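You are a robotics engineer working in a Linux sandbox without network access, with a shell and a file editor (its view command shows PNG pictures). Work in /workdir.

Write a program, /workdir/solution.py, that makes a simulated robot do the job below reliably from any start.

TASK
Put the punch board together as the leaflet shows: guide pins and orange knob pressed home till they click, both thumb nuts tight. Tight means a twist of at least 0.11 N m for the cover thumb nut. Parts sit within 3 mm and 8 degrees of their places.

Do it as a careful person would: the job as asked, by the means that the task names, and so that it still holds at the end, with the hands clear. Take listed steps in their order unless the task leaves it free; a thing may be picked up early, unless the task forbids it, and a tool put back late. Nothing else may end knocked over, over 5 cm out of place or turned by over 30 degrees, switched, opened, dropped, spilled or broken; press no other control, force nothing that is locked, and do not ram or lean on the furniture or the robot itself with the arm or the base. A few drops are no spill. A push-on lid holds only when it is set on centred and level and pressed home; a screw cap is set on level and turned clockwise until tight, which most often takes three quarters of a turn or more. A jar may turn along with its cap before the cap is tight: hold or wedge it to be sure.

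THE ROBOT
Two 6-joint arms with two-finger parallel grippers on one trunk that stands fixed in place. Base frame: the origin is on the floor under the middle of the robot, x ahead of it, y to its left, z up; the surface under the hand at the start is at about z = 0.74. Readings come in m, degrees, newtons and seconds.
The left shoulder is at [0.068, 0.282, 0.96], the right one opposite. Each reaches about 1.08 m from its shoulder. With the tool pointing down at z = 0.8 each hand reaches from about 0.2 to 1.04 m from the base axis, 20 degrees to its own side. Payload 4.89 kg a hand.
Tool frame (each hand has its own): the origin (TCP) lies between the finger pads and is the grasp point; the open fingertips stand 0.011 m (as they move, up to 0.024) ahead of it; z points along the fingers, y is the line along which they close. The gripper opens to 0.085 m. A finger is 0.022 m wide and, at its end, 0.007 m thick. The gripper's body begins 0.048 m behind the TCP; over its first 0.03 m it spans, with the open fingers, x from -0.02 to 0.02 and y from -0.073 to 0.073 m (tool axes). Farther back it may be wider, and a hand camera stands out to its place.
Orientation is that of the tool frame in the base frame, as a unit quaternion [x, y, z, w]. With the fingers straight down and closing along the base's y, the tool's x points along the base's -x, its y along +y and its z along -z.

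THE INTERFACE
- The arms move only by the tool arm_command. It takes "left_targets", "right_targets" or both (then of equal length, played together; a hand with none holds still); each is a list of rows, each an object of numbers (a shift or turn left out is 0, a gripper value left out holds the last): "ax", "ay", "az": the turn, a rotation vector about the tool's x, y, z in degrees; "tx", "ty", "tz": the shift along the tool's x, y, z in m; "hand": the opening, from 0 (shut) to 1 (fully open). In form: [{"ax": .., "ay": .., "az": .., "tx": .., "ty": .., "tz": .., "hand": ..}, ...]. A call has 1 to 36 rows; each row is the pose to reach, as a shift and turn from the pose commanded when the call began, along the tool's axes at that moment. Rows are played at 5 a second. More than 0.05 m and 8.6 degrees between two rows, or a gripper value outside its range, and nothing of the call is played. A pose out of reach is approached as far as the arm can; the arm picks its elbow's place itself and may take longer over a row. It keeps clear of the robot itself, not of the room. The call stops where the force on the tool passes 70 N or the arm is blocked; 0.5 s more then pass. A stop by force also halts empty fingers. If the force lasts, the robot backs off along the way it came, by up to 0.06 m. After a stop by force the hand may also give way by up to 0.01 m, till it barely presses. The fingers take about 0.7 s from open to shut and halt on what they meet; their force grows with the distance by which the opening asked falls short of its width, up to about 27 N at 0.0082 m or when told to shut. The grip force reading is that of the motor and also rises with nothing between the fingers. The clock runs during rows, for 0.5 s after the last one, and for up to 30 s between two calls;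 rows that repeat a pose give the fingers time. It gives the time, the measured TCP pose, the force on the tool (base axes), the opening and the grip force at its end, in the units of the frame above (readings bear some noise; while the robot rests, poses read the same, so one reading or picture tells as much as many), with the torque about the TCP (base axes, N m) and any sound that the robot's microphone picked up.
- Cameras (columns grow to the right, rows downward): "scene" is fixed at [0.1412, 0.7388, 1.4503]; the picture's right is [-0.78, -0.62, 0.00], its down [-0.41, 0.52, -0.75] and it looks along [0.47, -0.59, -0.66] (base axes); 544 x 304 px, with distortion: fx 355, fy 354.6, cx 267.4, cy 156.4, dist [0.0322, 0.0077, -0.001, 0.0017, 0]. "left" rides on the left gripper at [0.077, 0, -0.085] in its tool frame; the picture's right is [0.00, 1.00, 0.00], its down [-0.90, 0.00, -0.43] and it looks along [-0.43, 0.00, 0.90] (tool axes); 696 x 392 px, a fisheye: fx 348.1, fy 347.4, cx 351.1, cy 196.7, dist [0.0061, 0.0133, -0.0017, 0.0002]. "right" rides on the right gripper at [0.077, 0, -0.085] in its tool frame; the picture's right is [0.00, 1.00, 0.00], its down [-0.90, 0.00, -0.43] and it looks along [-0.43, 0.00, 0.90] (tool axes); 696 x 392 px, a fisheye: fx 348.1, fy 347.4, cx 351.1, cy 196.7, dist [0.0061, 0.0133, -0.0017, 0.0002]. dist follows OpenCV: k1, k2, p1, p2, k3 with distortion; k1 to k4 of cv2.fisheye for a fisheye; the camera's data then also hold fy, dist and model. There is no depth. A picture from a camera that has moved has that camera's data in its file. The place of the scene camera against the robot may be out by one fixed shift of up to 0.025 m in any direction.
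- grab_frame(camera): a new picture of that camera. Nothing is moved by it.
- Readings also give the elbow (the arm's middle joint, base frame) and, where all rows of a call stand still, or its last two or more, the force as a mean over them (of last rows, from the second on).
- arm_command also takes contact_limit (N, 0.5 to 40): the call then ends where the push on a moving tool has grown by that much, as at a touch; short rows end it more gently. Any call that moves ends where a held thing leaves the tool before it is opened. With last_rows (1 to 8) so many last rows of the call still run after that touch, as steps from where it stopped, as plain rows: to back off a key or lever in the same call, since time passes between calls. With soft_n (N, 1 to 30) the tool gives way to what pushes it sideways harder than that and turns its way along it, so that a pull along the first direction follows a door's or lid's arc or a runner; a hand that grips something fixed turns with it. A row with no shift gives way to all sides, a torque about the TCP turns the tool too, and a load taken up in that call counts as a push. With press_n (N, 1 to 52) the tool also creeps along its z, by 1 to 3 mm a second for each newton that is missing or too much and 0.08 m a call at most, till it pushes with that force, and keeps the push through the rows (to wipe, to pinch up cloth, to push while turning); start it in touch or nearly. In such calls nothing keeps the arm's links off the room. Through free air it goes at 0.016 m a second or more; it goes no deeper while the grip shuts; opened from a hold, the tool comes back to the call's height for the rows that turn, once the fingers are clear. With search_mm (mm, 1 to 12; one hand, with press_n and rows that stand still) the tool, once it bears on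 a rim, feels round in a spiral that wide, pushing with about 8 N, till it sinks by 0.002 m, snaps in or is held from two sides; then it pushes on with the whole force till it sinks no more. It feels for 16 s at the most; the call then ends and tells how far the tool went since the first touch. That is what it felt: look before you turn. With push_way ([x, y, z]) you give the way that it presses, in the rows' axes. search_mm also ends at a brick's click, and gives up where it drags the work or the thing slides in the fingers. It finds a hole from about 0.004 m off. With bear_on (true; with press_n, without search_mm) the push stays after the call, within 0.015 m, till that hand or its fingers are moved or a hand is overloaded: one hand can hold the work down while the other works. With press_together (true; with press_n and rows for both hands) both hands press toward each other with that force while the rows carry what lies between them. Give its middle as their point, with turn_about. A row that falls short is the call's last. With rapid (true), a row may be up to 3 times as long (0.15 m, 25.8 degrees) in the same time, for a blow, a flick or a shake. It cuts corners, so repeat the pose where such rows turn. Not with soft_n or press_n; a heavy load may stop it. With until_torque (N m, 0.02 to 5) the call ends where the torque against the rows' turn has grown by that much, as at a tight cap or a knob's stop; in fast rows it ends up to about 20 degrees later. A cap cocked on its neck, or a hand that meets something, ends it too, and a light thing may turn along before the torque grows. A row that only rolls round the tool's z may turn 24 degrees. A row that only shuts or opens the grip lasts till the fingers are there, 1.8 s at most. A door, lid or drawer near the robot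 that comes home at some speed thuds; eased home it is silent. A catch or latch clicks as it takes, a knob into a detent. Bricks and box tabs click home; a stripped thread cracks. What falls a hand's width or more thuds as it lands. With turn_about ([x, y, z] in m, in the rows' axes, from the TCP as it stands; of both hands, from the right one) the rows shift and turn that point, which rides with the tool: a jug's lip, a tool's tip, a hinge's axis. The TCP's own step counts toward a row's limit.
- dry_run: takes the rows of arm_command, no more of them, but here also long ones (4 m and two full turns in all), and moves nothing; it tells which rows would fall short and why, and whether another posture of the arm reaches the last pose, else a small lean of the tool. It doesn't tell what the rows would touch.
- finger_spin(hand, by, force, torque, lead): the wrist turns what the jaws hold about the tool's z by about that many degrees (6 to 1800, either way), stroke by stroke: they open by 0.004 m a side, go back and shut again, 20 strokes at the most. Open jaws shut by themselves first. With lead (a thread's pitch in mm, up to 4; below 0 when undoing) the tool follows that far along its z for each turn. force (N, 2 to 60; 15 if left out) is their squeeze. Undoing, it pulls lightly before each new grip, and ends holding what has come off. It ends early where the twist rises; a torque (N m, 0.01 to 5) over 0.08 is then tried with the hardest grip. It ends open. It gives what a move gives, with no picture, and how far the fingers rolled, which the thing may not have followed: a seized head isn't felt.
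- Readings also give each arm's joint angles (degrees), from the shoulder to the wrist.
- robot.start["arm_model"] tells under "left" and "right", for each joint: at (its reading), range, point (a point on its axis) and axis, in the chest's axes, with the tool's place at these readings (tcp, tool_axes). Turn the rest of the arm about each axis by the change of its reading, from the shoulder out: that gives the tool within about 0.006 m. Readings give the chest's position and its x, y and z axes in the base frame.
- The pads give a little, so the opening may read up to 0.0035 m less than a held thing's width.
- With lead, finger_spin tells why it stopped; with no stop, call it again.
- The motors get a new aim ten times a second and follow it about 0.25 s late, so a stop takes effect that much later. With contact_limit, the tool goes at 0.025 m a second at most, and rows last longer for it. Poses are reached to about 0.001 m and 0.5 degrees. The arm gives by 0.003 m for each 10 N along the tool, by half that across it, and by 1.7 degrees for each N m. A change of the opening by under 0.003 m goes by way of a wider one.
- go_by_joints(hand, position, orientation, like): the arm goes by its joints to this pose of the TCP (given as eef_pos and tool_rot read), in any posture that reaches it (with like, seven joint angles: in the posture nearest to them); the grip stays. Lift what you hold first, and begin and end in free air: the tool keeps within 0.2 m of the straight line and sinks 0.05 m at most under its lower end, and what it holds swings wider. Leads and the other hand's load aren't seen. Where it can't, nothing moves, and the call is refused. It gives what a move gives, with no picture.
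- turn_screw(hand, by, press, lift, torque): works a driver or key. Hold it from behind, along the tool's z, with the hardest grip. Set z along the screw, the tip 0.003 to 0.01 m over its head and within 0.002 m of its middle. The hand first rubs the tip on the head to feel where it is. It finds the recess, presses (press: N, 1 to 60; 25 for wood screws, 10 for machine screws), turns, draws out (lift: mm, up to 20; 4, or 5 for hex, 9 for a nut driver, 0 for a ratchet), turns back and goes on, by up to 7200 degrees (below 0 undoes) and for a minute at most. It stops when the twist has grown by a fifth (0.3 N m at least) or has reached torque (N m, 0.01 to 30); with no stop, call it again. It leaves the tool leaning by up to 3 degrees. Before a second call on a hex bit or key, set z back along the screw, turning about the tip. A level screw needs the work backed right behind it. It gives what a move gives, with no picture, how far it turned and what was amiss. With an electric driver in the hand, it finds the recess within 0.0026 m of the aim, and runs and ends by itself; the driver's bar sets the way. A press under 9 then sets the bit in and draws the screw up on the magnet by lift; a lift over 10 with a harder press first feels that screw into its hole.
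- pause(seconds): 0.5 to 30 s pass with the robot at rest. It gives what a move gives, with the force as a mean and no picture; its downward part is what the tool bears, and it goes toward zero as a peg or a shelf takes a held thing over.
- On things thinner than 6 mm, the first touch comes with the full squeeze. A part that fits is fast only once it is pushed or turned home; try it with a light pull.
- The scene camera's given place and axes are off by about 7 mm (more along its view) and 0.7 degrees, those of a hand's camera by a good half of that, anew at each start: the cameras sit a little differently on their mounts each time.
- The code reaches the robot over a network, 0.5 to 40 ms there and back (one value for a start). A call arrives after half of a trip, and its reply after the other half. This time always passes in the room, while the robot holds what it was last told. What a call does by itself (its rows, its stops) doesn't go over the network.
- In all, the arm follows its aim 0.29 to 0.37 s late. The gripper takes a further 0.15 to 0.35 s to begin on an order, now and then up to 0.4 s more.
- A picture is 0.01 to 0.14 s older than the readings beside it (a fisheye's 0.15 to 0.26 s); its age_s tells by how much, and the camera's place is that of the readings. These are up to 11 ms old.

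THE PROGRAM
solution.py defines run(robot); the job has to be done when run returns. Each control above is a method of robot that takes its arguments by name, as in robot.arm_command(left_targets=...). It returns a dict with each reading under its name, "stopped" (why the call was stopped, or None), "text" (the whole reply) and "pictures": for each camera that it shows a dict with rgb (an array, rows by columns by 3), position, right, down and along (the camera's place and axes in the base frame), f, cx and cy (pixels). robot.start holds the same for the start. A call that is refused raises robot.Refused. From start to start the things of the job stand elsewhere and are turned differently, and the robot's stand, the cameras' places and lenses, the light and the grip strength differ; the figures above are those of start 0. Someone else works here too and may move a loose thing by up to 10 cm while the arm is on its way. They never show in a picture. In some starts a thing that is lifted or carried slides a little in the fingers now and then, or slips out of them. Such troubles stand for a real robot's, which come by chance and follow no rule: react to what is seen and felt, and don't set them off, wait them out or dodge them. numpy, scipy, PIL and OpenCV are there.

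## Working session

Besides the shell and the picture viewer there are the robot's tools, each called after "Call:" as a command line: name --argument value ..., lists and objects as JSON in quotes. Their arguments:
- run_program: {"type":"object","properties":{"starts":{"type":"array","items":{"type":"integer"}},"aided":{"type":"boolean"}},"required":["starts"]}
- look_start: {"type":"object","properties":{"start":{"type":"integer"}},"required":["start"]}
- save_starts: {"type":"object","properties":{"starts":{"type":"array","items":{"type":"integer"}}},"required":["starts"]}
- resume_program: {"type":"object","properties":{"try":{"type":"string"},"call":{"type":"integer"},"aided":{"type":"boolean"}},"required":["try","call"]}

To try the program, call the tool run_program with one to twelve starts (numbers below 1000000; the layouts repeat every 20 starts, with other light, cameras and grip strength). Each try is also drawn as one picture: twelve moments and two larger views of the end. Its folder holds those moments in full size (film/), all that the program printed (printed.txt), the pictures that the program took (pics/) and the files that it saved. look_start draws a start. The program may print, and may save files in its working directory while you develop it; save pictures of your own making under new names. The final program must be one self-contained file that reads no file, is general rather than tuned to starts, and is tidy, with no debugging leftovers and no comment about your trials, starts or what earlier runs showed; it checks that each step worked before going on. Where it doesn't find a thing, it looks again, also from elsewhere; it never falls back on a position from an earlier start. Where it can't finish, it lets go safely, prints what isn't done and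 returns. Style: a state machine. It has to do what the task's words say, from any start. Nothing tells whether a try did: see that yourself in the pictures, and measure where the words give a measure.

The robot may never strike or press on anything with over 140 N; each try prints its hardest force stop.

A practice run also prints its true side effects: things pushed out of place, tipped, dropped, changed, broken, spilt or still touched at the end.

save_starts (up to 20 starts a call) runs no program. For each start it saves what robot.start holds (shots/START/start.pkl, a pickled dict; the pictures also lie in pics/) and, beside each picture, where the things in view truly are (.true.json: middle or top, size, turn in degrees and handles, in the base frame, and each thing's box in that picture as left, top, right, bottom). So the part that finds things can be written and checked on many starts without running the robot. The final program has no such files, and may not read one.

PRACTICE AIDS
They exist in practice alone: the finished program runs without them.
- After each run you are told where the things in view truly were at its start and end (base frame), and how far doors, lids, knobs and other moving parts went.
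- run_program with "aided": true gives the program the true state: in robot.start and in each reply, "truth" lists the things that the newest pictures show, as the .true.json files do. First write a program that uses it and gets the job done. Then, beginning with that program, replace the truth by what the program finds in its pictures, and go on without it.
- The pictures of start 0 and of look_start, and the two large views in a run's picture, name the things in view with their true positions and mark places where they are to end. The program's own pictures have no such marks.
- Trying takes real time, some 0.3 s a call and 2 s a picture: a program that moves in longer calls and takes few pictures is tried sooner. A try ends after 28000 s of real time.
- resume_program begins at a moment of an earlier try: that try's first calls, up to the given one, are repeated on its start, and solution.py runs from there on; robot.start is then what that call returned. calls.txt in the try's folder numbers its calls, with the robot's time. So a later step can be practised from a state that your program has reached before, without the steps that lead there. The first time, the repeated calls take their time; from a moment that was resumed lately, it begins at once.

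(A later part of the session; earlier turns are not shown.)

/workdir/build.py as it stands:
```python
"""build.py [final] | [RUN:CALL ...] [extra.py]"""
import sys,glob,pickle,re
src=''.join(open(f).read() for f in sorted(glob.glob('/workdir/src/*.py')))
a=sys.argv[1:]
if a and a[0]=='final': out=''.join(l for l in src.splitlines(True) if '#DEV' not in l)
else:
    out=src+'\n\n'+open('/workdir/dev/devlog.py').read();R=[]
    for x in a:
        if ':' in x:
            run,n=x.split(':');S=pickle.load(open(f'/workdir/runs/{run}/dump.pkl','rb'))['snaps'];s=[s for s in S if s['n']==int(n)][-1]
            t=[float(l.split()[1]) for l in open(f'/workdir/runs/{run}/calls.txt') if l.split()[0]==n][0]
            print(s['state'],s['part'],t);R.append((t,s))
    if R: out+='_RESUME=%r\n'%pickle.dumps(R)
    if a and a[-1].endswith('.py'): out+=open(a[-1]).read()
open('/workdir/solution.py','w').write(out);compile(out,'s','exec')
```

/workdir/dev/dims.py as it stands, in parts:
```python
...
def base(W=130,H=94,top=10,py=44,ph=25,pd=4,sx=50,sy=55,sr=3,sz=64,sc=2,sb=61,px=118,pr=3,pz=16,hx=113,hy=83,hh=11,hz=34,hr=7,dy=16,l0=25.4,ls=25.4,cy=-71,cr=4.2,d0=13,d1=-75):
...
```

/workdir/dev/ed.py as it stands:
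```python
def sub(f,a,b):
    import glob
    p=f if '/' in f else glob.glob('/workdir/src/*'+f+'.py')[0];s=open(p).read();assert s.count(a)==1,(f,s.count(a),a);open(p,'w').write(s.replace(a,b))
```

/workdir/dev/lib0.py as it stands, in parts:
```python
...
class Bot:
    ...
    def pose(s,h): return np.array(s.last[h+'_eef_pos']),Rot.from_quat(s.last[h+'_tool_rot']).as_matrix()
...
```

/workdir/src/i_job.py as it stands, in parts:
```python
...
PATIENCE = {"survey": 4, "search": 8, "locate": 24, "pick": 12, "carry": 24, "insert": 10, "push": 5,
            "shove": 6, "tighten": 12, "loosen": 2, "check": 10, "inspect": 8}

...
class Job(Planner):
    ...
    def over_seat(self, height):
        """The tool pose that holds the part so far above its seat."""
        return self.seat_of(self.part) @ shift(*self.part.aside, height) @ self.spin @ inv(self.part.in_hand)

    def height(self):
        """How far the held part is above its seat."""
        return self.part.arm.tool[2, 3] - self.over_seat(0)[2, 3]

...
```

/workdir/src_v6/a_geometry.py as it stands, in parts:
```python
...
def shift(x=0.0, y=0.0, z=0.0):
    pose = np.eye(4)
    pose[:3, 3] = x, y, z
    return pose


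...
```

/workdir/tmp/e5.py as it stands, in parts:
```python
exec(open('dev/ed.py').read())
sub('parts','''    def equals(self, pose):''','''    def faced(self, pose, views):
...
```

```bash
cd /workdir && for d in runs/01[678]*/ runs/02[03]*/; do echo -n "$(basename $d) "; grep -h "seat head cover" $d/log.txt | tail -1 | sed 's/.*cover//; s/\[.*//' | tr '\n' ' '; grep -h "stem, hole" $d/log.txt | head -1 | sed 's/.*hole//' | tr '\n' ' '; grep -c " pull " $d/log.txt; done; diff <(sed -n '/def settle/,/def release/p' src_v6/i_job.py) <(sed -n '/def draw_near/,/def release/p' src/i_job.py)
```

```text
016_start63  (-0.7 45.1 19.6 | -0.4 -0.3 0.7) 0.67   [ 0.04 -1.86  5.23] [ 0.34 -1.05 10.73] 0
016_start65  (-0.2 43.7 20.3 | 0.3 0.2 -0.9) 0.66   [ 0.66 -0.89  5.83] [-0.62  0.06  9.67] 0
016_start66  (-0.7 43.7 20.5 | 0.1 0.2 0.4) 0.60   [-0.28 -1.86  5.76] [-0.21 -0.66 10.41] 0
016_start67 0
016_start68  (-1.0 44.0 20.0 | -0.2 0.0 1.2) 0.63   [-1.12 -1.44  5.98] [-1.54 -1.65  9.07] 0
016_start73  (0.2 44.2 20.4 | -0.1 -0.1 -0.0) 0.70   [ 0.12 -1.04  6.07] [ 0.25 -0.91 10.22] 1
016_start74  (0.9 44.0 20.4 | -0.1 0.3 1.3) 0.55   [-0.36 -1.88  5.07] [ 0.89 -2.3   9.7 ] 0
016_start75  (-1.7 44.2 19.7 | -0.2 0.3 1.3) 0.67   [-0.13 -0.42  6.64] [-1.25 -1.   10.08] 0
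016_start79  (0.3 44.2 19.8 | -0.1 -0.1 0.1) 0.66   [ 0.81 -1.11  6.29] [ 0.11 -1.44  9.76] 0
016_start97  (0.2 44.0 20.3 | -0.0 -0.1 0.6) 0.70   [ 1.26 -1.78  5.34] [ 0.4  -1.38  9.89] 0
017_start100  (-0.8 43.0 21.2 | -0.2 -0.3 -1.0) 0.71   [-0.03 -0.91  6.06] [-0.87 -0.7   9.91] 0
017_start101  (-1.2 43.3 20.5 | -0.1 -0.3 -1.2) 0.68   [ 0.77 -1.77  5.79] [-1.03 -0.71 10.43] 0
017_start102 0
017_start103  (-0.2 43.8 20.2 | -0.0 -0.0 -0.1) 0.71   [-0.1  -0.7   5.27] [-0.5  -1.28 10.22] 0
017_start104 0
017_start105  (-0.1 43.0 20.8 | 0.0 -0.0 -1.4) 0.67   [ 0.03 -2.36  5.57] [ 0.4  -1.15  9.05] 0
017_start106 0
017_start107  (0.5 44.6 19.7 | -0.5 -0.6 1.3) 0.61   [ 0.83 -0.9   5.34] [ 0.4  -1.33 10.51] 0
017_start108  (-1.3 44.0 20.3 | -0.2 -0.0 1.5) 0.65   [ 0.64 -1.52  5.89] [-1.42 -1.46  9.38] 0
017_start109  (0.3 44.6 20.7 | 0.3 -0.1 -0.7) 0.64   [-0.6  -0.97  5.34] [ 0.25 -0.76 10.24] 0
018_start110  (1.1 43.5 20.1 | 0.2 0.4 -0.7) 0.71   [-0.45 -1.57  5.04] [ 0.82 -0.71  9.54] 0
018_start111  (1.3 43.6 20.4 | 0.1 0.2 -0.3) 0.75   [-0.91 -0.78  5.5 ] [ 0.47 -1.14  8.85] 0
018_start112  (-0.9 44.8 20.6 | -0.3 -0.3 2.1) 0.67   [ 0.2  -0.8   5.91] [-0.77 -1.   10.73] 0
018_start113  (0.4 43.7 20.5 | -0.2 -0.2 -0.1) 0.72   [-1.15 -1.75  5.74] [ 0.49 -1.2  10.27] 1
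018_start114  (-0.4 44.2 20.5 | 0.2 0.3 1.1) 0.61   [ 0.11 -1.08  5.1 ] [-0.24 -1.59  9.4 ] 0
018_start115  (-0.3 44.4 20.2 | -0.3 0.3 1.2) 0.69   [-0.1  -0.75  6.84] [-0.1  -0.95 10.11] 0
018_start116  (0.6 44.1 20.1 | 0.0 -0.1 -0.2) 0.69   [-0.12 -1.07  5.51] [ 0.6  -0.58  9.46] 0
018_start117  (0.2 44.8 20.2 | -0.1 -0.1 0.4) 0.68   [ 0.85 -1.46  5.47] [ 0.38 -0.53  9.94] 1
018_start118  (-0.3 43.7 20.3 | -0.2 -0.3 -0.4) 0.57   [ 0.55 -1.01  4.91] [-0.08 -0.7   9.72] 0
018_start119  (-0.3 43.2 20.7 | -0.3 -0.3 -0.5) 0.69   [-0.4  -1.06  5.89] [-0.56 -1.19  9.84] 0
020_start122  (1.3 43.9 20.2 | 0.0 0.2 1.0) 0.66   [-0.42 -1.21  5.31] [ 1.41 -1.99  9.62] 0
020_start127  (0.7 44.4 20.9 | -0.2 -0.1 -0.6) 0.73   [ 0.13 -0.77  5.75] [0.69 0.45 9.86] 0
023_start130  (0.0 45.2 19.5 | 0.0 0.0 1.7) 0.61   [-1.3  -0.8   5.82] [ 0.11 -0.79  9.41] 0
023_start131  (-0.2 44.7 20.1 | -0.4 0.1 -0.3) 0.69   [-1.24 -1.33  5.2 ] [-0.09  0.38 10.06] 0
023_start132  (-0.4 45.8 20.7 | 0.3 -0.3 0.1) 0.69   [ 0.71 -0.99  5.04] [-0.66  1.61  9.15] 0
023_start133  (0.3 44.3 20.4 | -0.2 -0.2 -0.4) 0.70   [ 0.18 -1.29  5.56] [ 0.48 -0.66 10.19] 1
023_start134 0
023_start135  (-0.4 44.3 20.2 | -0.3 0.3 1.3) 0.59   [ 0.38 -2.02  5.3 ] [-0.32 -0.96  9.95] 0
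023_start136  (-0.5 46.0 19.5 | 0.1 -0.0 0.3) 0.67   [ 0.57 -1.42  5.86] [-0.57  0.95  9.44] 0
023_start137  (0.0 44.3 20.4 | 0.3 -0.0 0.4) 0.66   [-0.31 -1.78  5.21] [ 0.03 -0.92  9.92] 0
023_start138  (-0.9 43.3 20.8 | -0.3 -0.3 -0.7) 0.69   [-0.36 -0.91  5.25] [-0.75 -0.83  9.95] 0
023_start139  (0.2 44.2 19.9 | -0.1 -0.1 -0.1) 0.71   [ 0.28 -0.89  5.71] [-0.02 -0.98  9.26] 0
1,5c1,2
<     def settle(self):
<         """Slides the cover forward against the studs, since the punch's stem hangs forward of its hole.
< 
<         If no hand could stand upright over a stud, the base is first drawn a little nearer by the cover.
<         """
---
>     def draw_near(self):
>         """Draws the base a little nearer by the cover, if no hand could stand upright over a stud."""
16c13,17
<         arm.feel(shift(*-1.7 * self.base.pose[:3, 1]) @ arm.aim, 0.5, 8)
---
>         return self.settle
> 
>     def settle(self):
>         """Slides the cover forward against the studs, since the punch's stem hangs forward of its hole."""
>         self.part.arm.feel(shift(*-1.9 * self.base.pose[:3, 1]) @ self.over_seat(self.height()), 0.5, 8)
```

```bash
cd /workdir && for r in 023_start132 023_start136 023_start131; do n=$(grep "STATE settle" runs/$r/log.txt | head -1 | sed 's/\[\([0-9]*\).*/\1/'); echo "== $r $n"; awk -F'[][ ]' -v n=$n '$2>=n-8 && $2<=n+8' runs/$r/log.txt | cut -c1-230; for k in $(seq $((n-1)) $((n+3))); do grep "^#$k " runs/$r/replies.txt | cut -c1-420; done; done
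```

```text
== 023_start132 88
[80 t173 v37] gripped 25.80 [ 0.22  0.2  -0.04]
[82 t175 v38] STATE carry die block
[82 t175 v38]    route 18 [790. 788. 785. 782. 823. 844.] 9.00
[85 t184 v39] slide False [-0.05 -0.04  0.13] [0.38 0.23 0.12] 0.82 w 25.80 expect [710.71 -67.37 798.75] TRUE [711. -67. 799.] tilt 0 z [0.791, 0.806]
[85 t184 v39] base (666.9 -70.7 740.0 | -86.1 -0.0 0.0) 0.81
[85 t184 v39] STATE insert die block
[88 t191 v39] home 0.44 [-0.23 -0.6 ] [ 0.2 -0.3  0.1]
[88 t191 v39] STATE settle die block
[89 t192 v39] STATE release die block
[92 t197 v39] STATE check die block
[96 t204 v41] base (667.8 -70.6 740.0 | -86.2 0.0 0.0) 0.80
[96 t204 v41]    seat die block (0.3 44.6 4.5 | 0.1 0.2 -0.3) 0.90 [ 0.7  -0.08  0.37] False TRUE [712. -68. 752.] tilt 0 z [0.745, 0.76]
[96 t204 v41] STATE next_part die block
[96 t204 v41]    host die block (0.3 44.6 4.5 | 0.1 0.2 -0.3) TRUE [712. -68. 752.] tilt 0 z [0.745, 0.76]
[96 t204 v41] STATE locate left guide pin
#87 t: 189.6 | left_eef_pos: [0.7216, -0.0673, 0.7773] | left_tool_rot: [0.683, 0.73, 0.0, 0.0] | left_force: [0.4, -0.3, -1.7] | left_moment: [-0.01, -0.03, 0.01] | left_width: 0.0258 | left_grip_force: 31.2
#88 t: 191.0 | left_eef_pos: [0.7216, -0.0678, 0.7761] | left_tool_rot: [0.683, 0.73, 0.001, 0.0] | left_force: [0.2, -0.3, 0.1] | left_moment: [0.09, -0.01, 0.01] | left_width: 0.0258 | left_grip_force: 30.7 | stopped in row 4 (left hand): the force on the tool changed by as much as was asked; the commanded pose now lies on the row's line, as far along as the tool got
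#89 t: 192.5 | left_eef_pos: [0.7232, -0.0675, 0.7765] | left_tool_rot: [0.683, 0.73, -0.001, -0.001] | left_force: [-3.4, 0.0, -0.9] | left_moment: [0.01, 0.07, -0.01] | left_width: 0.0258 | left_grip_force: 30.6
#90 t: 194.1 | left_eef_pos: [0.7239, -0.0674, 0.7766] | left_tool_rot: [0.683, 0.73, -0.001, -0.001] | left_force: [-0.4, -0.1, -0.5] | left_mean force: [-0.89, -0.07, -0.28] | left_moment: [0.0, -0.04, 0.02] | left_width: 0.0336 | left_grip_force: 0.1
#91 t: 195.6 | left_eef_pos: [0.7224, -0.0678, 0.7921] | left_tool_rot: [0.683, 0.73, -0.001, -0.001] | left_force: [0.4, 0.9, -0.4] | left_moment: [0.03, 0.01, 0.0] | left_width: 0.0336 | left_grip_force: 0.0
== 023_start136 89
[82 t174 v38] STATE carry die block
[82 t174 v38]    route 22 [790. 788. 782. 782. 782. 809. 844. 823.] 9.55
[86 t184 v39] slide False [ 0.01  0.02 -0.12] [0.14 0.14 0.15] 0.87 w 26.00 expect [707.25 -50.34 799.52] TRUE [707. -50. 799.] tilt 0 z [0.792, 0.807]
[86 t184 v39] base (664.5 -44.9 739.9 | -98.1 -0.0 -0.0) 0.88
[86 t184 v39] STATE insert die block
[89 t191 v39] home 0.64 [-0.58 -0.14] [0.5 0.5 1.2]
[89 t191 v39] STATE settle die block
[90 t192 v39] STATE release die block
[93 t197 v39] STATE check die block
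[97 t204 v41] base (664.5 -44.5 739.9 | -98.1 -0.0 -0.0) 0.80
[97 t204 v41]    seat die block (0.5 44.3 5.4 | 0.1 0.3 -0.8) 0.87 [0.62 0.79 0.86] False TRUE [708. -51. 752.] tilt 0 z [0.745, 0.76]
[97 t204 v41] STATE next_part die block
[97 t204 v41]    host die block (0.5 44.3 5.4 | 0.1 0.3 -0.8) TRUE [708. -51. 752.] tilt 0 z [0.745, 0.76]
[97 t204 v41] STATE locate left guide pin
#88 t: 189.5 | left_eef_pos: [0.7182, -0.053, 0.7761] | left_tool_rot: [0.756, 0.655, 0.001, 0.001] | left_force: [0.0, -0.1, 1.2] | left_moment: [-0.02, 0.08, -0.01] | left_width: 0.026 | left_grip_force: 25.1
#89 t: 190.9 | left_eef_pos: [0.7183, -0.053, 0.7759] | left_tool_rot: [0.756, 0.655, -0.001, -0.001] | left_force: [0.5, 0.5, 1.2] | left_moment: [-0.02, 0.05, 0.01] | left_width: 0.026 | left_grip_force: 24.3 | stopped in row 4 (left hand): the force on the tool changed by as much as was asked; the commanded pose now lies on the row's line, as far along as the tool got
#90 t: 192.3 | left_eef_pos: [0.7189, -0.053, 0.7758] | left_tool_rot: [0.756, 0.655, -0.001, -0.001] | left_force: [-2.3, 2.0, -0.5] | left_moment: [-0.02, 0.05, -0.01] | left_width: 0.026 | left_grip_force: 24.9
#91 t: 193.9 | left_eef_pos: [0.7203, -0.0536, 0.7756] | left_tool_rot: [0.756, 0.655, -0.001, -0.001] | left_force: [0.1, -0.6, -0.1] | left_mean force: [-0.81, 0.53, 0.09] | left_moment: [-0.01, 0.0, -0.01] | left_width: 0.0335 | left_grip_force: 0.0
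#92 t: 195.4 | left_eef_pos: [0.7196, -0.0536, 0.7919] | left_tool_rot: [0.756, 0.655, -0.001, -0.001] | left_force: [0.0, 1.0, 0.2] | left_moment: [0.01, 0.0, -0.03] | left_width: 0.0335 | left_grip_force: 0.0
== 023_start131 88
[80 t173 v37] gripped 26.10 [-0.03  0.16  0.34]
[82 t175 v38] STATE carry die block
[82 t175 v38]    route 30 [790. 788. 788. 788. 788. 792. 792. 792. 792. 792.] 11.00
[85 t183 v39] slide False [ 0.35 -0.04 -0.53] [-0.08  0.62 -0.02] 0.83 w 26.10 expect [676.63  -3.69 787.48] TRUE [676.  -4. 787.] tilt 0 z [0.78, 0.795]
[85 t183 v39] base (663.3 37.6 740.0 | -160.4 0.0 0.0) 0.77
[85 t183 v39] STATE insert die block
[88 t190 v39] home 0.60 [-0.19  0.25] [-0.4  0.  -0.3]
[88 t190 v39] STATE settle die block
[89 t191 v39] STATE release die block
[92 t196 v39] STATE check die block
[96 t203 v41] base (663.1 36.6 740.0 | -160.5 0.0 0.0) 0.86
[96 t203 v41]    seat die block (-0.0 44.4 5.1 | -0.0 -0.5 -0.1) 0.88 [0.45 0.5  0.49] False TRUE [678.  -5. 752.] tilt 0 z [0.745, 0.76]
[96 t203 v41] STATE next_part die block
[96 t203 v41]    host die block (-0.0 44.4 5.1 | -0.0 -0.5 -0.1) TRUE [678.  -5. 752.] tilt 0 z [0.745, 0.76]
[96 t203 v41] STATE locate left guide pin
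#87 t: 188.5 | left_eef_pos: [0.6808, -0.0142, 0.776] | left_tool_rot: [-0.169, 0.986, 0.0, 0.0] | left_force: [-0.7, -0.8, -0.4] | left_moment: [-0.01, 0.02, 0.01] | left_width: 0.0261 | left_grip_force: 39.0
#88 t: 189.8 | left_eef_pos: [0.6809, -0.0142, 0.7759] | left_tool_rot: [-0.169, 0.986, 0.001, 0.0] | left_force: [-0.4, 0.0, -0.3] | left_moment: [0.02, 0.05, 0.02] | left_width: 0.0261 | left_grip_force: 38.9 | stopped in row 4 (left hand): the force on the tool changed by as much as was asked; the commanded pose now lies on the row's line, as far along as the tool got
#89 t: 191.4 | left_eef_pos: [0.6812, -0.0158, 0.7762] | left_tool_rot: [-0.169, 0.986, 0.001, 0.001] | left_force: [-0.8, 2.3, -3.4] | left_moment: [0.04, 0.03, 0.01] | left_width: 0.0261 | left_grip_force: 38.9
#90 t: 193.1 | left_eef_pos: [0.6812, -0.0157, 0.7762] | left_tool_rot: [-0.169, 0.986, 0.001, 0.001] | left_force: [-0.2, -0.1, 0.3] | left_mean force: [-0.09, 0.33, -0.29] | left_moment: [0.0, -0.04, 0.02] | left_width: 0.0337 | left_grip_force: 0.0
#91 t: 194.5 | left_eef_pos: [0.6813, -0.0157, 0.7923] | left_tool_rot: [-0.169, 0.986, 0.001, 0.001] | left_force: [-1.3, 0.0, 0.2] | left_moment: [-0.02, -0.01, 0.0] | left_width: 0.0337 | left_grip_force: 0.1
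```

```bash
cd /workdir && for r in 023_start132 023_start136 023_start131; do n=$(grep "STATE settle head" runs/$r/log.txt | head -1 | sed 's/\[\([0-9]*\).*/\1/'); echo "== $r $n"; awk -F'[][ ]' -v n=$n '$2>=n-5 && $2<=n+8' runs/$r/log.txt | grep -v STATE | cut -c1-200; for k in $(seq $((n)) $((n+4))); do grep "^#$k " runs/$r/replies.txt | cut -c1-150; done; done
```

```text
== 023_start132 332
[329 t718 v110] slide False [-0.06  0.12 -0.16] [-0.17  0.04 -0.08] 0.77 w 51.90 expect [713.52 -68.68 843.76] TRUE [714. -69. 844.] tilt 1 z [0.827, 0.862]
[329 t718 v110] base (667.5 -70.1 739.9 | -86.0 0.0 0.0) 0.88
[332 t730 v110] home 0.04 [0.9 0.1] [ 0.  -0.5  0.7]
[340 t743 v112] base (667.6 -70.0 739.9 | -86.0 0.0 0.0) 0.87
[340 t743 v112]    seat head cover (-0.4 45.8 20.7 | 0.3 -0.3 0.1) 0.69 [0.91 0.69 0.41] False TRUE [714. -67. 777.] tilt 0 z [0.76, 0.794]
#332 t: 730.4 | right_eef_pos: [0.7134, -0.0681, 0.7934] | right_tool_rot: [0.732, -0.681, -0.001, -0.001] | right_force: [0.0, -0.5, 0.7] | right_mom
#333 t: 731.8 | right_eef_pos: [0.7134, -0.0681, 0.7934] | right_tool_rot: [0.732, -0.681, -0.001, -0.001] | right_force: [-0.5, 0.1, -0.8] | right_mo
#334 t: 733.3 | right_eef_pos: [0.7134, -0.0678, 0.7923] | right_tool_rot: [0.732, -0.681, -0.001, -0.001] | right_force: [-0.1, -0.7, -0.3] | right_m
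#335 t: 734.7 | right_eef_pos: [0.7124, -0.0678, 0.8098] | right_tool_rot: [0.732, -0.681, -0.001, -0.001] | right_force: [-0.2, -0.2, 0.0] | right_mo
#336 t: 736.6 | right_eef_pos: [0.7109, -0.0677, 0.8741] | right_tool_rot: [0.732, -0.681, -0.001, -0.001] | right_force: [0.0, 0.5, -0.4] | right_mom
== 023_start136 313
[310 t682 v101] slide False [-0.08  0.22 -0.26] [-0.73 -0.08 -0.12] 0.68 w 52.00 expect [709.31 -50.71 842.65] TRUE [709. -50. 843.] tilt 0 z [0.826, 0.86]
[310 t682 v101] base (664.5 -44.2 739.9 | -98.1 0.0 -0.0) 0.87
[313 t693 v101] home 0.27 [1.09 0.49] [0.1 0.2 0. ]
[321 t706 v103] base (664.6 -43.9 739.9 | -98.1 0.0 -0.0) 0.81
[321 t706 v103]    seat head cover (-0.5 46.0 19.5 | 0.1 -0.0 0.3) 0.67 [ 1.05 -0.53  0.32] False TRUE [709. -50. 777.] tilt 0 z [0.76, 0.794]
#313 t: 693.3 | right_eef_pos: [0.7102, -0.0494, 0.7925] | right_tool_rot: [-0.657, 0.754, -0.001, 0.002] | right_force: [0.1, 0.2, 0.0] | right_momen
#314 t: 694.7 | right_eef_pos: [0.7093, -0.0497, 0.7926] | right_tool_rot: [-0.657, 0.754, -0.002, 0.002] | right_force: [-0.4, 1.5, -0.7] | right_mom
#315 t: 696.6 | right_eef_pos: [0.7093, -0.0498, 0.7926] | right_tool_rot: [-0.657, 0.754, -0.002, 0.002] | right_force: [0.3, -0.1, -1.2] | right_mea
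#316 t: 698.0 | right_eef_pos: [0.7093, -0.0498, 0.8082] | right_tool_rot: [-0.657, 0.754, -0.001, 0.002] | right_force: [-0.1, -0.3, 0.0] | right_mom
#317 t: 699.8 | right_eef_pos: [0.7098, -0.0488, 0.8733] | right_tool_rot: [-0.657, 0.754, -0.001, 0.002] | right_force: [0.1, 0.2, 0.2] | right_momen
== 023_start131 336
[333 t714 v110] slide False [-0.05  0.03  0.26] [-0.4   0.12 -0.01] 0.73 w 52.00 expect [679.4   -6.54 844.13] TRUE [679.  -7. 844.] tilt 0 z [0.827, 0.861]
[333 t714 v110] base (663.5 36.8 740.0 | -160.6 0.0 0.0) 0.84
[336 t725 v110] home 0.29 [ 0.24 -0.83] [0.1 0.1 0.6]
[344 t738 v112] base (663.3 36.9 740.0 | -160.5 0.0 0.0) 0.83
[344 t738 v112]    seat head cover (-0.2 44.7 20.1 | -0.4 0.1 -0.3) 0.69 [0.27 0.1  0.5 ] False TRUE [678.  -5. 777.] tilt 0 z [0.76, 0.794]
#336 t: 725.3 | left_eef_pos: [0.6788, -0.0064, 0.7927] | left_tool_rot: [-0.169, 0.986, 0.0, 0.0] | left_force: [0.1, 0.1, 0.6] | left_moment: [-0.02
#337 t: 726.7 | left_eef_pos: [0.6783, -0.0053, 0.7928] | left_tool_rot: [-0.169, 0.986, 0.0, 0.0] | left_force: [-0.7, 0.3, -0.1] | left_moment: [0.0
#338 t: 728.4 | left_eef_pos: [0.6783, -0.0053, 0.7928] | left_tool_rot: [-0.169, 0.986, 0.0, 0.0] | left_force: [0.9, -0.3, 0.3] | left_mean force: [
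#339 t: 729.8 | left_eef_pos: [0.6781, -0.0053, 0.8092] | left_tool_rot: [-0.169, 0.986, -0.001, 0.0] | left_force: [0.0, -1.1, -0.2] | left_moment: [
#340 t: 731.7 | left_eef_pos: [0.6778, -0.0054, 0.8725] | left_tool_rot: [-0.169, 0.986, -0.001, 0.0] | left_force: [-0.2, -0.4, -0.2] | left_moment: 
```

```bash
cd /workdir && python3 - <<'E'
exec(open('dev/ed.py').read())
sub('job','shift(*-1.9 * self.base.pose[:3, 1]) @ self.over_seat(self.height()), 0.5, 8)','shift(*-3 * self.base.pose[:3, 1]) @ self.over_seat(self.height()), 0.5, 8)')
sub('job','"inspect": 8}','"inspect": 5}')
E
python3 build.py && rm -rf src_v7 && cp -r src src_v7
```

```text
(no output)
```

Call:
run_program --starts '[140,141,142,143,144,145,146,147,148,149,152,154]'

```text
start 140: the program ran to its end; ended at 1213 s after 431 calls; force stops 0; side effects: none; picture: runs/031_start140/film.png
truly, at the start (base frame, m): punch board base middle [0.68, -0.031, 0.772], turned -90.0 degrees; die block middle [0.663, 0.213, 0.753], turned 142.0 degrees; coil spring middle [0.606, 0.328, 0.753], turned -4.0 degrees; inch fence middle [0.539, 0.469, 0.745], turned -62.0 degrees; coil spring middle [0.705, 0.454, 0.747], turned -80.0 degrees; centimetre fence middle [0.499, 0.14, 0.749], turned 158.0 degrees; notch punch middle [0.573, -0.215, 0.764], turned 139.0 degrees; head cover middle [0.774, -0.239, 0.761], turned -144.0 degrees; brown scoring stylus middle [0.73, -0.43, 0.8], turned -90.0 degrees; cover thumb nut middle [0.865, -0.394, 0.747], turned -51.0 degrees; cover thumb nut middle [0.735, -0.341, 0.753], turned -86.0 degrees; orange push knob middle [0.495, -0.138, 0.753], turned -40.0 degrees; second punch parts board middle [0.645, -0.335, 0.754], turned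 -90.0 degrees; first punch parts board middle [0.634, 0.265, 0.749], turned -85.0 degrees; punch board leaflet middle [0.981, -0.037, 0.873], turned -88.0 degrees
truly, at the end (base frame, m): punch board base middle [0.679, -0.03, 0.772], turned -90.0 degrees; die block middle [0.723, -0.03, 0.752], turned -90.0 degrees; coil spring middle [0.735, -0.017, 0.767], turned -67.0 degrees; inch fence middle [0.733, 0.048, 0.755], turned -89.0 degrees; centimetre fence middle [0.734, -0.108, 0.755], turned -89.0 degrees; notch punch middle [0.725, -0.03, 0.773], turned -89.0 degrees; head cover middle [0.723, -0.031, 0.777], turned -90.0 degrees; brown scoring stylus middle [0.762, -0.141, 0.804], turned -62.0 degrees; guide pin middle [0.734, -0.017, 0.769], turned -138.0 degrees; cover thumb nut middle [0.733, 0.02, 0.801], turned -77.0 degrees; cover thumb nut middle [0.734, -0.08, 0.801], turned -80.0 degrees; orange push knob middle [0.717, -0.03, 0.796], turned -49.0 degrees; second punch parts board middle [0.645, -0.335, 0.754], turned -90.0 degrees; first punch parts board middle [0.633, 0.266, 0.749], turned -85.0 degrees
The punch board is put together.

start 141: the program ran to its end; ended at 1330 s after 491 calls; force stops 0; side effects: none; picture: runs/031_start141/film.png
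truly, at the start (base frame, m): punch board base middle [0.771, -0.029, 0.772], turned -74.0 degrees; die block middle [0.986, 0.002, 0.747], turned -89.0 degrees; coil spring middle [0.65, 0.435, 0.747], turned -110.0 degrees; inch fence middle [0.628, 0.206, 0.745], turned 92.0 degrees; coil spring middle [0.927, 0.094, 0.747], turned 4.0 degrees; centimetre fence middle [0.81, 0.411, 0.75], turned 18.0 degrees; notch punch middle [0.641, -0.249, 0.751], turned 88.0 degrees; head cover middle [0.841, -0.294, 0.763], turned 142.0 degrees; brown scoring stylus middle [0.88, -0.43, 0.8], turned -90.0 degrees; guide pin middle [0.725, 0.37, 0.765], turned -90.0 degrees; guide pin middle [0.725, 0.32, 0.765], turned -90.0 degrees; cover thumb nut middle [0.632, -0.355, 0.747], turned 22.0 degrees; cover thumb nut middle [0.634, -0.45, 0.747], turned -131.0 degrees; orange push knob middle [0.684, -0.337, 0.759], turned -74.0 degrees; second punch parts board middle [0.795, -0.335, 0.754], turned -90.0 degrees; first punch parts board middle [0.795, 0.275, 0.749], turned -90.0 degrees
truly, at the end (base frame, m): punch board base middle [0.769, -0.028, 0.772], turned -74.0 degrees; die block middle [0.812, -0.017, 0.752], turned -74.0 degrees; inch fence middle [0.801, 0.062, 0.755], turned -75.0 degrees; centimetre fence middle [0.844, -0.088, 0.755], turned -74.0 degrees; notch punch middle [0.815, -0.016, 0.773], turned -74.0 degrees; head cover middle [0.812, -0.017, 0.777], turned -74.0 degrees; brown scoring stylus middle [0.88, -0.113, 0.804], turned -62.0 degrees; guide pin middle [0.826, -0.026, 0.769], turned -152.0 degrees; guide pin middle [0.819, -0.001, 0.769], turned -134.0 degrees; cover thumb nut middle [0.809, 0.035, 0.801], turned -4.0 degrees;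 cover thumb nut middle [0.836, -0.062, 0.801], turned -102.0 degrees; orange push knob middle [0.807, -0.019, 0.796], turned -25.0 degrees
The notch punch slipped out of the hand.
The centimetre fence slipped out of the hand.
The punch board is put together.

start 142: the program ran to its end; ended at 1471 s after 532 calls; force stops 0; side effects: none; picture: runs/031_start142/film.png
truly, at the start (base frame, m): punch board base middle [0.725, 0.015, 0.772], turned 95.0 degrees; die block middle [0.532, 0.414, 0.747], turned -2.0 degrees; coil spring middle [0.65, 0.32, 0.753], turned -131.0 degrees; inch fence middle [0.844, 0.439, 0.749], turned 152.0 degrees; coil spring middle [0.692, 0.217, 0.753], turned 37.0 degrees; centimetre fence middle [0.87, 0.312, 0.745], turned 99.0 degrees; notch punch middle [0.828, -0.475, 0.751], turned 156.0 degrees; head cover middle [0.795, -0.215, 0.761], turned -80.0 degrees; brown scoring stylus middle [0.763, -0.369, 0.8], turned -90.0 degrees; guide pin middle [0.625, 0.42, 0.765], turned -90.0 degrees; guide pin middle [0.625, 0.37, 0.765], turned -90.0 degrees; cover thumb nut middle [0.59, -0.417, 0.751], turned 173.0 degrees; cover thumb nut middle [0.653, -0.475, 0.747], turned 86.0 degrees; orange push knob middle [0.532, -0.086, 0.753], turned -174.0 degrees; second punch parts board middle [0.678, -0.274, 0.754], turned -90.0 degrees; first punch parts board middle [0.695, 0.325, 0.749], turned -90.0 degrees
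truly, at the end (base frame, m): punch board base middle [0.723, 0.016, 0.772], turned 95.0 degrees; die block middle [0.679, 0.012, 0.752], turned 95.0 degrees; inch fence middle [0.675, -0.067, 0.755], turned 95.0 degrees; centimetre fence middle [0.662, 0.089, 0.755], turned 95.0 degrees; head cover middle [0.68, 0.012, 0.777], turned 95.0 degrees; brown scoring stylus middle [0.631, 0.12, 0.804], turned -44.0 degrees; cover thumb nut middle [0.664, 0.061, 0.801], turned 35.0 degrees; cover thumb nut middle [0.673, -0.039, 0.801], turned 81.0 degrees; orange push knob middle [0.685, 0.013, 0.796], turned 172.0 degrees; first punch parts board middle [0.695, 0.326, 0.749], turned -90.0 degrees; second punch parts board middle [0.678, -0.274, 0.754], turned -90.0 degrees
The punch board is put together.

start 143: the program ran to its end; ended at 1306 s after 460 calls; force stops 0; side effects: none; picture: runs/031_start143/film.png
truly, at the start (base frame, m): punch board base middle [0.775, 0.12, 0.772], turned -90.0 degrees; die block middle [0.621, 0.303, 0.753], turned -79.0 degrees; coil spring middle [0.673, 0.275, 0.747], turned -54.0 degrees; inch fence middle [0.698, 0.424, 0.751], turned -11.0 degrees; coil spring middle [0.626, 0.233, 0.747], turned 14.0 degrees; centimetre fence middle [0.795, 0.314, 0.751], turned 53.0 degrees; notch punch middle [0.643, -0.365, 0.751], turned 39.0 degrees; head cover middle [0.852, -0.129, 0.761], turned -145.0 degrees; brown scoring stylus middle [0.82, -0.261, 0.8], turned -88.0 degrees; guide pin middle [0.675, 0.52, 0.765], turned -90.0 degrees; guide pin middle [0.675, 0.47, 0.765], turned -90.0 degrees; cover thumb nut middle [0.987, -0.16, 0.747], turned 120.0 degrees; cover thumb nut middle [0.615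, -0.118, 0.753], turned 74.0 degrees; orange push knob middle [0.92, -0.26, 0.753], turned -85.0 degrees; first punch parts board middle [0.745, 0.425, 0.749], turned -90.0 degrees
truly, at the end (base frame, m): punch board base middle [0.775, 0.121, 0.772], turned -90.0 degrees; die block middle [0.819, 0.121, 0.752], turned -90.0 degrees; inch fence middle [0.83, 0.199, 0.755], turned -90.0 degrees; centimetre fence middle [0.83, 0.042, 0.755], turned -90.0 degrees; head cover middle [0.818, 0.12, 0.777], turned -90.0 degrees; brown scoring stylus middle [0.857, 0.008, 0.804], turned -73.0 degrees; cover thumb nut middle [0.83, 0.171, 0.801], turned -178.0 degrees; cover thumb nut middle [0.83, 0.071, 0.801], turned 147.0 degrees; orange push knob middle [0.813, 0.12, 0.796], turned -105.0 degrees; first punch parts board middle [0.745, 0.425, 0.749], turned -90.0 degrees
The punch board is put together.

start 144: the program ran to its end; ended at 1250 s after 437 calls; force stops 0; side effects: none; picture: runs/031_start144/film.png
truly, at the start (base frame, m): punch board base middle [0.79, -0.046, 0.772], turned -86.0 degrees; die block middle [0.611, 0.409, 0.751], turned -169.0 degrees; coil spring middle [0.717, 0.313, 0.753], turned 136.0 degrees; inch fence middle [0.789, 0.121, 0.745], turned 2.0 degrees; coil spring middle [0.621, -0.094, 0.747], turned 42.0 degrees; centimetre fence middle [0.845, 0.22, 0.751], turned -20.0 degrees; notch punch middle [0.89, -0.284, 0.751], turned 116.0 degrees; head cover middle [0.673, -0.339, 0.763], turned -2.0 degrees; brown scoring stylus middle [0.817, -0.431, 0.8], turned -91.0 degrees; guide pin middle [0.676, 0.374, 0.765], turned -88.0 degrees; guide pin middle [0.677, 0.324, 0.765], turned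 -88.0 degrees; cover thumb nut middle [0.575, -0.318, 0.747], turned 162.0 degrees; cover thumb nut middle [0.795, -0.25, 0.753], turned 13.0 degrees; orange push knob middle [0.939, -0.361, 0.753], turned -109.0 degrees; second punch parts board middle [0.733, -0.335, 0.754], turned -91.0 degrees; first punch parts board middle [0.749, 0.281, 0.749], turned -88.0 degrees
truly, at the end (base frame, m): punch board base middle [0.789, -0.044, 0.772], turned -86.0 degrees; inch fence middle [0.839, 0.038, 0.755], turned -86.0 degrees; centimetre fence middle [0.85, -0.119, 0.755], turned -86.0 degrees; notch punch middle [0.836, -0.041, 0.773], turned -86.0 degrees; head cover middle [0.834, -0.041, 0.777], turned -86.0 degrees; brown scoring stylus middle [0.88, -0.149, 0.804], turned -76.0 degrees; cover thumb nut middle [0.84, 0.01, 0.801], turned 3.0 degrees; cover thumb nut middle [0.848, -0.09, 0.801], turned 19.0 degrees; orange push knob middle [0.828, -0.041, 0.796], turned -79.0 degrees; second punch parts board middle [0.733, -0.335, 0.754], turned -91.0 degrees; first punch parts board middle [0.749, 0.281, 0.749], turned -88.0 degrees
The punch board is put together.

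start 145: the program ran to its end; ended at 1252 s after 428 calls; force stops 0; side effects: none; picture: runs/031_start145/film.png
truly, at the start (base frame, m): punch board base middle [0.667, 0.072, 0.772], turned -17.0 degrees; die block middle [0.67, 0.487, 0.753], turned -165.0 degrees; coil spring middle [0.551, 0.26, 0.747], turned 126.0 degrees; inch fence middle [0.521, 0.353, 0.745], turned 69.0 degrees; coil spring middle [0.865, 0.346, 0.747], turned 47.0 degrees; centimetre fence middle [0.856, 0.255, 0.745], turned -97.0 degrees; notch punch middle [0.75, -0.422, 0.751], turned 90.0 degrees; head cover middle [0.864, -0.236, 0.76], turned 158.0 degrees; brown scoring stylus middle [0.78, -0.33, 0.8], turned -90.0 degrees; guide pin middle [0.625, 0.47, 0.765], turned -90.0 degrees; guide pin middle [0.625, 0.42, 0.765], turned -90.0 degrees; cover thumb nut middle [0.838, -0.103, 0.747], turned 1.0 degrees; cover thumb nut middle [0.712, -0.35, 0.753], turned 1.0 degrees; orange push knob middle [0.529, -0.105, 0.753], turned 47.0 degrees; second punch parts board middle [0.695, -0.235, 0.754], turned -90.0 degrees; first punch parts board middle [0.695, 0.375, 0.749], turned -90.0 degrees
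truly, at the end (base frame, m): punch board base middle [0.666, 0.073, 0.772], turned -17.0 degrees; die block middle [0.679, 0.115, 0.752], turned -16.0 degrees; inch fence middle [0.607, 0.148, 0.755], turned -16.0 degrees; centimetre fence middle [0.758, 0.103, 0.755], turned -17.0 degrees; head cover middle [0.679, 0.115, 0.777], turned -17.0 degrees; brown scoring stylus middle [0.797, 0.12, 0.804], turned -56.0 degrees; cover thumb nut middle [0.73, 0.111, 0.801], turned 43.0 degrees; cover thumb nut middle [0.634, 0.14, 0.801], turned 10.0 degrees; orange push knob middle [0.677, 0.109, 0.796], turned 69.0 degrees; first punch parts board middle [0.695, 0.375, 0.749], turned -90.0 degrees; second punch parts board middle [0.695, -0.235, 0.754], turned -90.0 degrees
The punch board is put together.

start 146: the program ran to its end; ended at 1328 s after 486 calls; force stops 0; side effects: none; picture: runs/031_start146/film.png
truly, at the start (base frame, m): punch board base middle [0.772, 0.066, 0.772], turned 109.0 degrees; die block middle [0.618, 0.4, 0.747], turned -129.0 degrees; coil spring middle [0.795, 0.449, 0.753], turned 73.0 degrees; inch fence middle [0.656, 0.515, 0.745], turned 8.0 degrees; coil spring middle [0.874, 0.552, 0.747], turned 84.0 degrees; centimetre fence middle [0.845, 0.341, 0.751], turned 92.0 degrees; notch punch middle [0.934, -0.008, 0.751], turned 48.0 degrees; head cover middle [0.896, -0.138, 0.761], turned 174.0 degrees; brown scoring stylus middle [0.88, -0.33, 0.8], turned -90.0 degrees; guide pin middle [0.733, 0.468, 0.765], turned -91.0 degrees; guide pin middle [0.731, 0.418, 0.765], turned -91.0 degrees; cover thumb nut middle [0.804, -0.125, 0.753], turned 75.0 degrees; cover thumb nut middle [0.932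, -0.279, 0.747], turned -119.0 degrees; orange push knob middle [0.765, -0.424, 0.753], turned -140.0 degrees; second punch parts board middle [0.795, -0.235, 0.754], turned -90.0 degrees; first punch parts board middle [0.8, 0.371, 0.749], turned -91.0 degrees
truly, at the end (base frame, m): punch board base middle [0.772, 0.067, 0.772], turned 109.0 degrees; die block middle [0.73, 0.052, 0.752], turned 110.0 degrees; inch fence middle [0.745, -0.026, 0.755], turned 109.0 degrees; centimetre fence middle [0.694, 0.122, 0.755], turned 109.0 degrees; head cover middle [0.73, 0.052, 0.777], turned 109.0 degrees; brown scoring stylus middle [0.656, 0.145, 0.804], turned -57.0 degrees; cover thumb nut middle [0.703, 0.095, 0.801], turned 107.0 degrees; cover thumb nut middle [0.736, 0.001, 0.801], turned -136.0 degrees; orange push knob middle [0.736, 0.054, 0.796], turned -91.0 degrees
The punch board is put together.

start 147: the program ran to its end; ended at 1254 s after 460 calls; force stops 0; side effects: none; picture: runs/031_start147/film.png
truly, at the start (base frame, m): punch board base middle [0.736, 0.038, 0.772], turned -85.0 degrees; die block middle [0.783, 0.544, 0.747], turned 90.0 degrees; coil spring middle [0.605, 0.027, 0.747], turned 127.0 degrees; inch fence middle [0.732, 0.349, 0.751], turned 127.0 degrees; coil spring middle [0.752, 0.443, 0.753], turned 59.0 degrees; centimetre fence middle [0.557, 0.252, 0.749], turned -129.0 degrees; notch punch middle [0.557, 0.081, 0.751], turned 165.0 degrees; head cover middle [0.71, -0.217, 0.763], turned -111.0 degrees; brown scoring stylus middle [0.769, -0.369, 0.8], turned -93.0 degrees; guide pin middle [0.625, 0.42, 0.765], turned -90.0 degrees; guide pin middle [0.625, 0.37, 0.765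], turned -90.0 degrees; cover thumb nut middle [0.556, -0.087, 0.747], turned 176.0 degrees; cover thumb nut middle [0.565, -0.186, 0.75], turned 64.0 degrees; orange push knob middle [0.527, -0.369, 0.753], turned 175.0 degrees; first punch parts board middle [0.695, 0.325, 0.749], turned -90.0 degrees; second punch parts board middle [0.688, -0.27, 0.754], turned -93.0 degrees
truly, at the end (base frame, m): punch board base middle [0.736, 0.04, 0.772], turned -84.0 degrees; die block middle [0.781, 0.044, 0.752], turned -84.0 degrees; inch fence middle [0.783, 0.123, 0.755], turned -85.0 degrees; centimetre fence middle [0.799, -0.033, 0.755], turned -85.0 degrees; head cover middle [0.78, 0.045, 0.777], turned -84.0 degrees; brown scoring stylus middle [0.83, -0.063, 0.804], turned -80.0 degrees; cover thumb nut middle [0.786, 0.095, 0.801], turned 172.0 degrees; cover thumb nut middle [0.796, -0.004, 0.801], turned 83.0 degrees; orange push knob middle [0.775, 0.043, 0.796], turned -170.0 degrees; first punch parts board middle [0.695, 0.325, 0.749], turned -90.0 degrees; second punch parts board middle [0.688, -0.27, 0.754], turned -93.0 degrees
The punch board is put together.

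start 148: the program ran to its end; ended at 1514 s after 579 calls; force stops 0; side effects: none; picture: runs/031_start148/film.png
truly, at the start (base frame, m): punch board base middle [0.775, 0.008, 0.772], turned 179.0 degrees; die block middle [0.682, 0.159, 0.747], turned 5.0 degrees; coil spring middle [0.643, 0.344, 0.747], turned -98.0 degrees; inch fence middle [0.947, 0.268, 0.749], turned -45.0 degrees; coil spring middle [0.786, 0.196, 0.746], turned -10.0 degrees; centimetre fence middle [0.808, 0.379, 0.751], turned -117.0 degrees; notch punch middle [0.616, -0.413, 0.751], turned 102.0 degrees; head cover middle [0.866, -0.191, 0.763], turned 41.0 degrees; brown scoring stylus middle [0.88, -0.38, 0.8], turned -90.0 degrees; guide pin middle [0.737, 0.434, 0.765], turned -91.0 degrees; guide pin middle [0.736, 0.384, 0.765], turned -91.0 degrees; cover thumb nut middle [0.944, -0.292, 0.747], turned 30.0 degrees; cover thumb nut middle [0.861, -0.473, 0.747], turned 116.0 degrees; orange push knob middle [0.874, -0.308, 0.759], turned -11.0 degrees; second punch parts board middle [0.795, -0.285, 0.754], turned -90.0 degrees; first punch parts board middle [0.806, 0.337, 0.749], turned -91.0 degrees
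truly, at the end (base frame, m): punch board base middle [0.775, 0.008, 0.772], turned 179.0 degrees; die block middle [0.774, -0.037, 0.752], turned 179.0 degrees; inch fence middle [0.852, -0.049, 0.755], turned 179.0 degrees; centimetre fence middle [0.696, -0.045, 0.755], turned 179.0 degrees; notch punch middle [0.773, -0.039, 0.773], turned 179.0 degrees; head cover middle [0.774, -0.036, 0.777], turned 179.0 degrees; brown scoring stylus middle [0.662, -0.073, 0.804], turned -67.0 degrees; guide pin middle [0.761, -0.047, 0.769], turned -126.0 degrees; guide pin middle [0.787, -0.048, 0.769], turned -123.0 degrees; cover thumb nut middle [0.824, -0.048, 0.801], turned 0.0 degrees; cover thumb nut middle [0.724, -0.046, 0.801], turned 73.0 degrees; orange push knob middle [0.774, -0.031, 0.796], turned 47.0 degrees
The inch fence slipped out of the hand.
The left thumb nut slipped out of the hand.
The punch board is put together.

start 149: the program ran to its end; ended at 1271 s after 439 calls; force stops 0; side effects: none; picture: runs/031_start149/film.png
truly, at the start (base frame, m): punch board base middle [0.74, -0.061, 0.772], turned -86.0 degrees; die block middle [0.538, -0.114, 0.747], turned -172.0 degrees; coil spring middle [0.523, 0.127, 0.747], turned 82.0 degrees; inch fence middle [0.748, 0.37, 0.75], turned -43.0 degrees; coil spring middle [0.646, 0.223, 0.753], turned -42.0 degrees; centimetre fence middle [0.556, 0.357, 0.75], turned -41.0 degrees; notch punch middle [0.963, -0.443, 0.751], turned -147.0 degrees; head cover middle [0.825, -0.3, 0.761], turned 8.0 degrees; brown scoring stylus middle [0.78, -0.48, 0.8], turned -90.0 degrees; guide pin middle [0.622, 0.327, 0.765], turned -89.0 degrees; guide pin middle [0.624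, 0.277, 0.765], turned -89.0 degrees; cover thumb nut middle [0.727, -0.481, 0.753], turned 2.0 degrees; cover thumb nut middle [0.588, -0.178, 0.747], turned -111.0 degrees; orange push knob middle [0.537, -0.593, 0.753], turned 88.0 degrees; first punch parts board middle [0.695, 0.234, 0.749], turned -89.0 degrees; second punch parts board middle [0.695, -0.385, 0.754], turned -90.0 degrees
truly, at the end (base frame, m): punch board base middle [0.74, -0.06, 0.772], turned -85.0 degrees; die block middle [0.785, -0.056, 0.752], turned -85.0 degrees; inch fence middle [0.789, 0.023, 0.755], turned -85.0 degrees; centimetre fence middle [0.801, -0.133, 0.755], turned -85.0 degrees; notch punch middle [0.787, -0.056, 0.773], turned -85.0 degrees; head cover middle [0.784, -0.056, 0.777], turned -85.0 degrees; brown scoring stylus middle [0.832, -0.164, 0.804], turned -55.0 degrees; cover thumb nut middle [0.799, -0.105, 0.801], turned 27.0 degrees; cover thumb nut middle [0.791, -0.005, 0.801], turned -129.0 degrees; orange push knob middle [0.779, -0.056, 0.796], turned 153.0 degrees; second punch parts board middle [0.695, -0.385, 0.754], turned -90.0 degrees; first punch parts board middle [0.694, 0.234, 0.749], turned -89.0 degrees
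The punch board is put together.

start 152: the program ran to its end; ended at 1271 s after 441 calls; force stops 0; side effects: none; picture: runs/031_start152/film.png
truly, at the start (base frame, m): punch board base middle [0.667, -0.071, 0.772], turned -86.0 degrees; die block middle [0.735, 0.139, 0.753], turned -15.0 degrees; coil spring middle [0.666, 0.231, 0.753], turned -103.0 degrees; inch fence middle [0.678, 0.399, 0.749], turned 69.0 degrees; coil spring middle [0.58, 0.135, 0.753], turned 23.0 degrees; centimetre fence middle [0.589, 0.398, 0.749], turned -91.0 degrees; notch punch middle [0.534, -0.185, 0.751], turned -118.0 degrees; head cover middle [0.84, -0.177, 0.757], turned 86.0 degrees; brown scoring stylus middle [0.763, -0.493, 0.8], turned -93.0 degrees; guide pin middle [0.621, 0.333, 0.765], turned -88.0 degrees; guide pin middle [0.622, 0.283, 0.765], turned -88.0 degrees; cover thumb nut middle [0.692, -0.513, 0.753], turned -55.0 degrees; cover thumb nut middle [0.86, -0.297, 0.747], turned 54.0 degrees; orange push knob middle [0.544, -0.495, 0.756], turned -67.0 degrees; second punch parts board middle [0.683, -0.394, 0.754], turned -93.0 degrees; first punch parts board middle [0.693, 0.24, 0.749], turned -88.0 degrees
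truly, at the end (base frame, m): punch board base middle [0.666, -0.07, 0.772], turned -86.0 degrees; die block middle [0.71, -0.067, 0.752], turned -86.0 degrees; inch fence middle [0.716, 0.012, 0.755], turned -86.0 degrees; centimetre fence middle [0.727, -0.145, 0.755], turned -86.0 degrees; notch punch middle [0.713, -0.067, 0.773], turned -86.0 degrees; head cover middle [0.71, -0.066, 0.777], turned -86.0 degrees; guide pin middle [0.722, -0.08, 0.769], turned -149.0 degrees; guide pin middle [0.72, -0.054, 0.769], turned -130.0 degrees; cover thumb nut middle [0.724, -0.116, 0.801], turned -82.0 degrees; cover thumb nut middle [0.718, -0.016, 0.801], turned -39.0 degrees; orange push knob middle [0.705, -0.067, 0.796], turned -40.0 degrees; second punch parts board middle [0.683, -0.394, 0.754], turned -93.0 degrees; first punch parts board middle [0.694, 0.24, 0.749], turned -89.0 degrees
The punch board is put together.

start 154: the program ran to its end; ended at 1250 s after 452 calls; force stops 0; side effects: none; picture: runs/031_start154/film.png
truly, at the start (base frame, m): punch board base middle [0.718, -0.07, 0.772], turned 103.0 degrees; die block middle [0.855, 0.154, 0.753], turned -101.0 degrees; coil spring middle [0.584, 0.267, 0.747], turned 152.0 degrees; inch fence middle [0.765, 0.159, 0.751], turned 86.0 degrees; coil spring middle [0.574, 0.183, 0.747], turned 136.0 degrees; centimetre fence middle [0.933, 0.326, 0.745], turned 92.0 degrees; notch punch middle [0.887, -0.043, 0.751], turned 34.0 degrees; head cover middle [0.766, -0.419, 0.763], turned -177.0 degrees; brown scoring stylus middle [0.83, -0.48, 0.8], turned -90.0 degrees; guide pin middle [0.675, 0.27, 0.765], turned -90.0 degrees; cover thumb nut middle [0.628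, -0.315, 0.753], turned -17.0 degrees; cover thumb nut middle [0.776, -0.246, 0.748], turned 24.0 degrees; orange push knob middle [0.648, -0.582, 0.753], turned 94.0 degrees; second punch parts board middle [0.745, -0.385, 0.754], turned -90.0 degrees; first punch parts board middle [0.745, 0.225, 0.749], turned -90.0 degrees
truly, at the end (base frame, m): punch board base middle [0.718, -0.07, 0.772], turned 103.0 degrees; die block middle [0.675, -0.08, 0.752], turned 103.0 degrees; coil spring middle [0.661, -0.07, 0.767], turned 86.0 degrees; inch fence middle [0.683, -0.158, 0.755], turned 103.0 degrees; centimetre fence middle [0.647, -0.006, 0.755], turned 103.0 degrees; notch punch middle [0.673, -0.081, 0.773], turned 103.0 degrees; head cover middle [0.675, -0.079, 0.777], turned 103.0 degrees; brown scoring stylus middle [0.611, 0.021, 0.804], turned -49.0 degrees; guide pin middle [0.661, -0.07, 0.769], turned -162.0 degrees; guide pin middle [0.667, -0.095, 0.769], turned -129.0 degrees; cover thumb nut middle [0.676, -0.131, 0.801], turned 33.0 degrees; cover thumb nut middle [0.653, -0.034, 0.801], turned 31.0 degrees; orange push knob middle [0.681, -0.079, 0.796], turned 154.0 degrees; second punch parts board middle [0.745, -0.385, 0.754], turned -90.0 degrees
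The punch board is put together.
```

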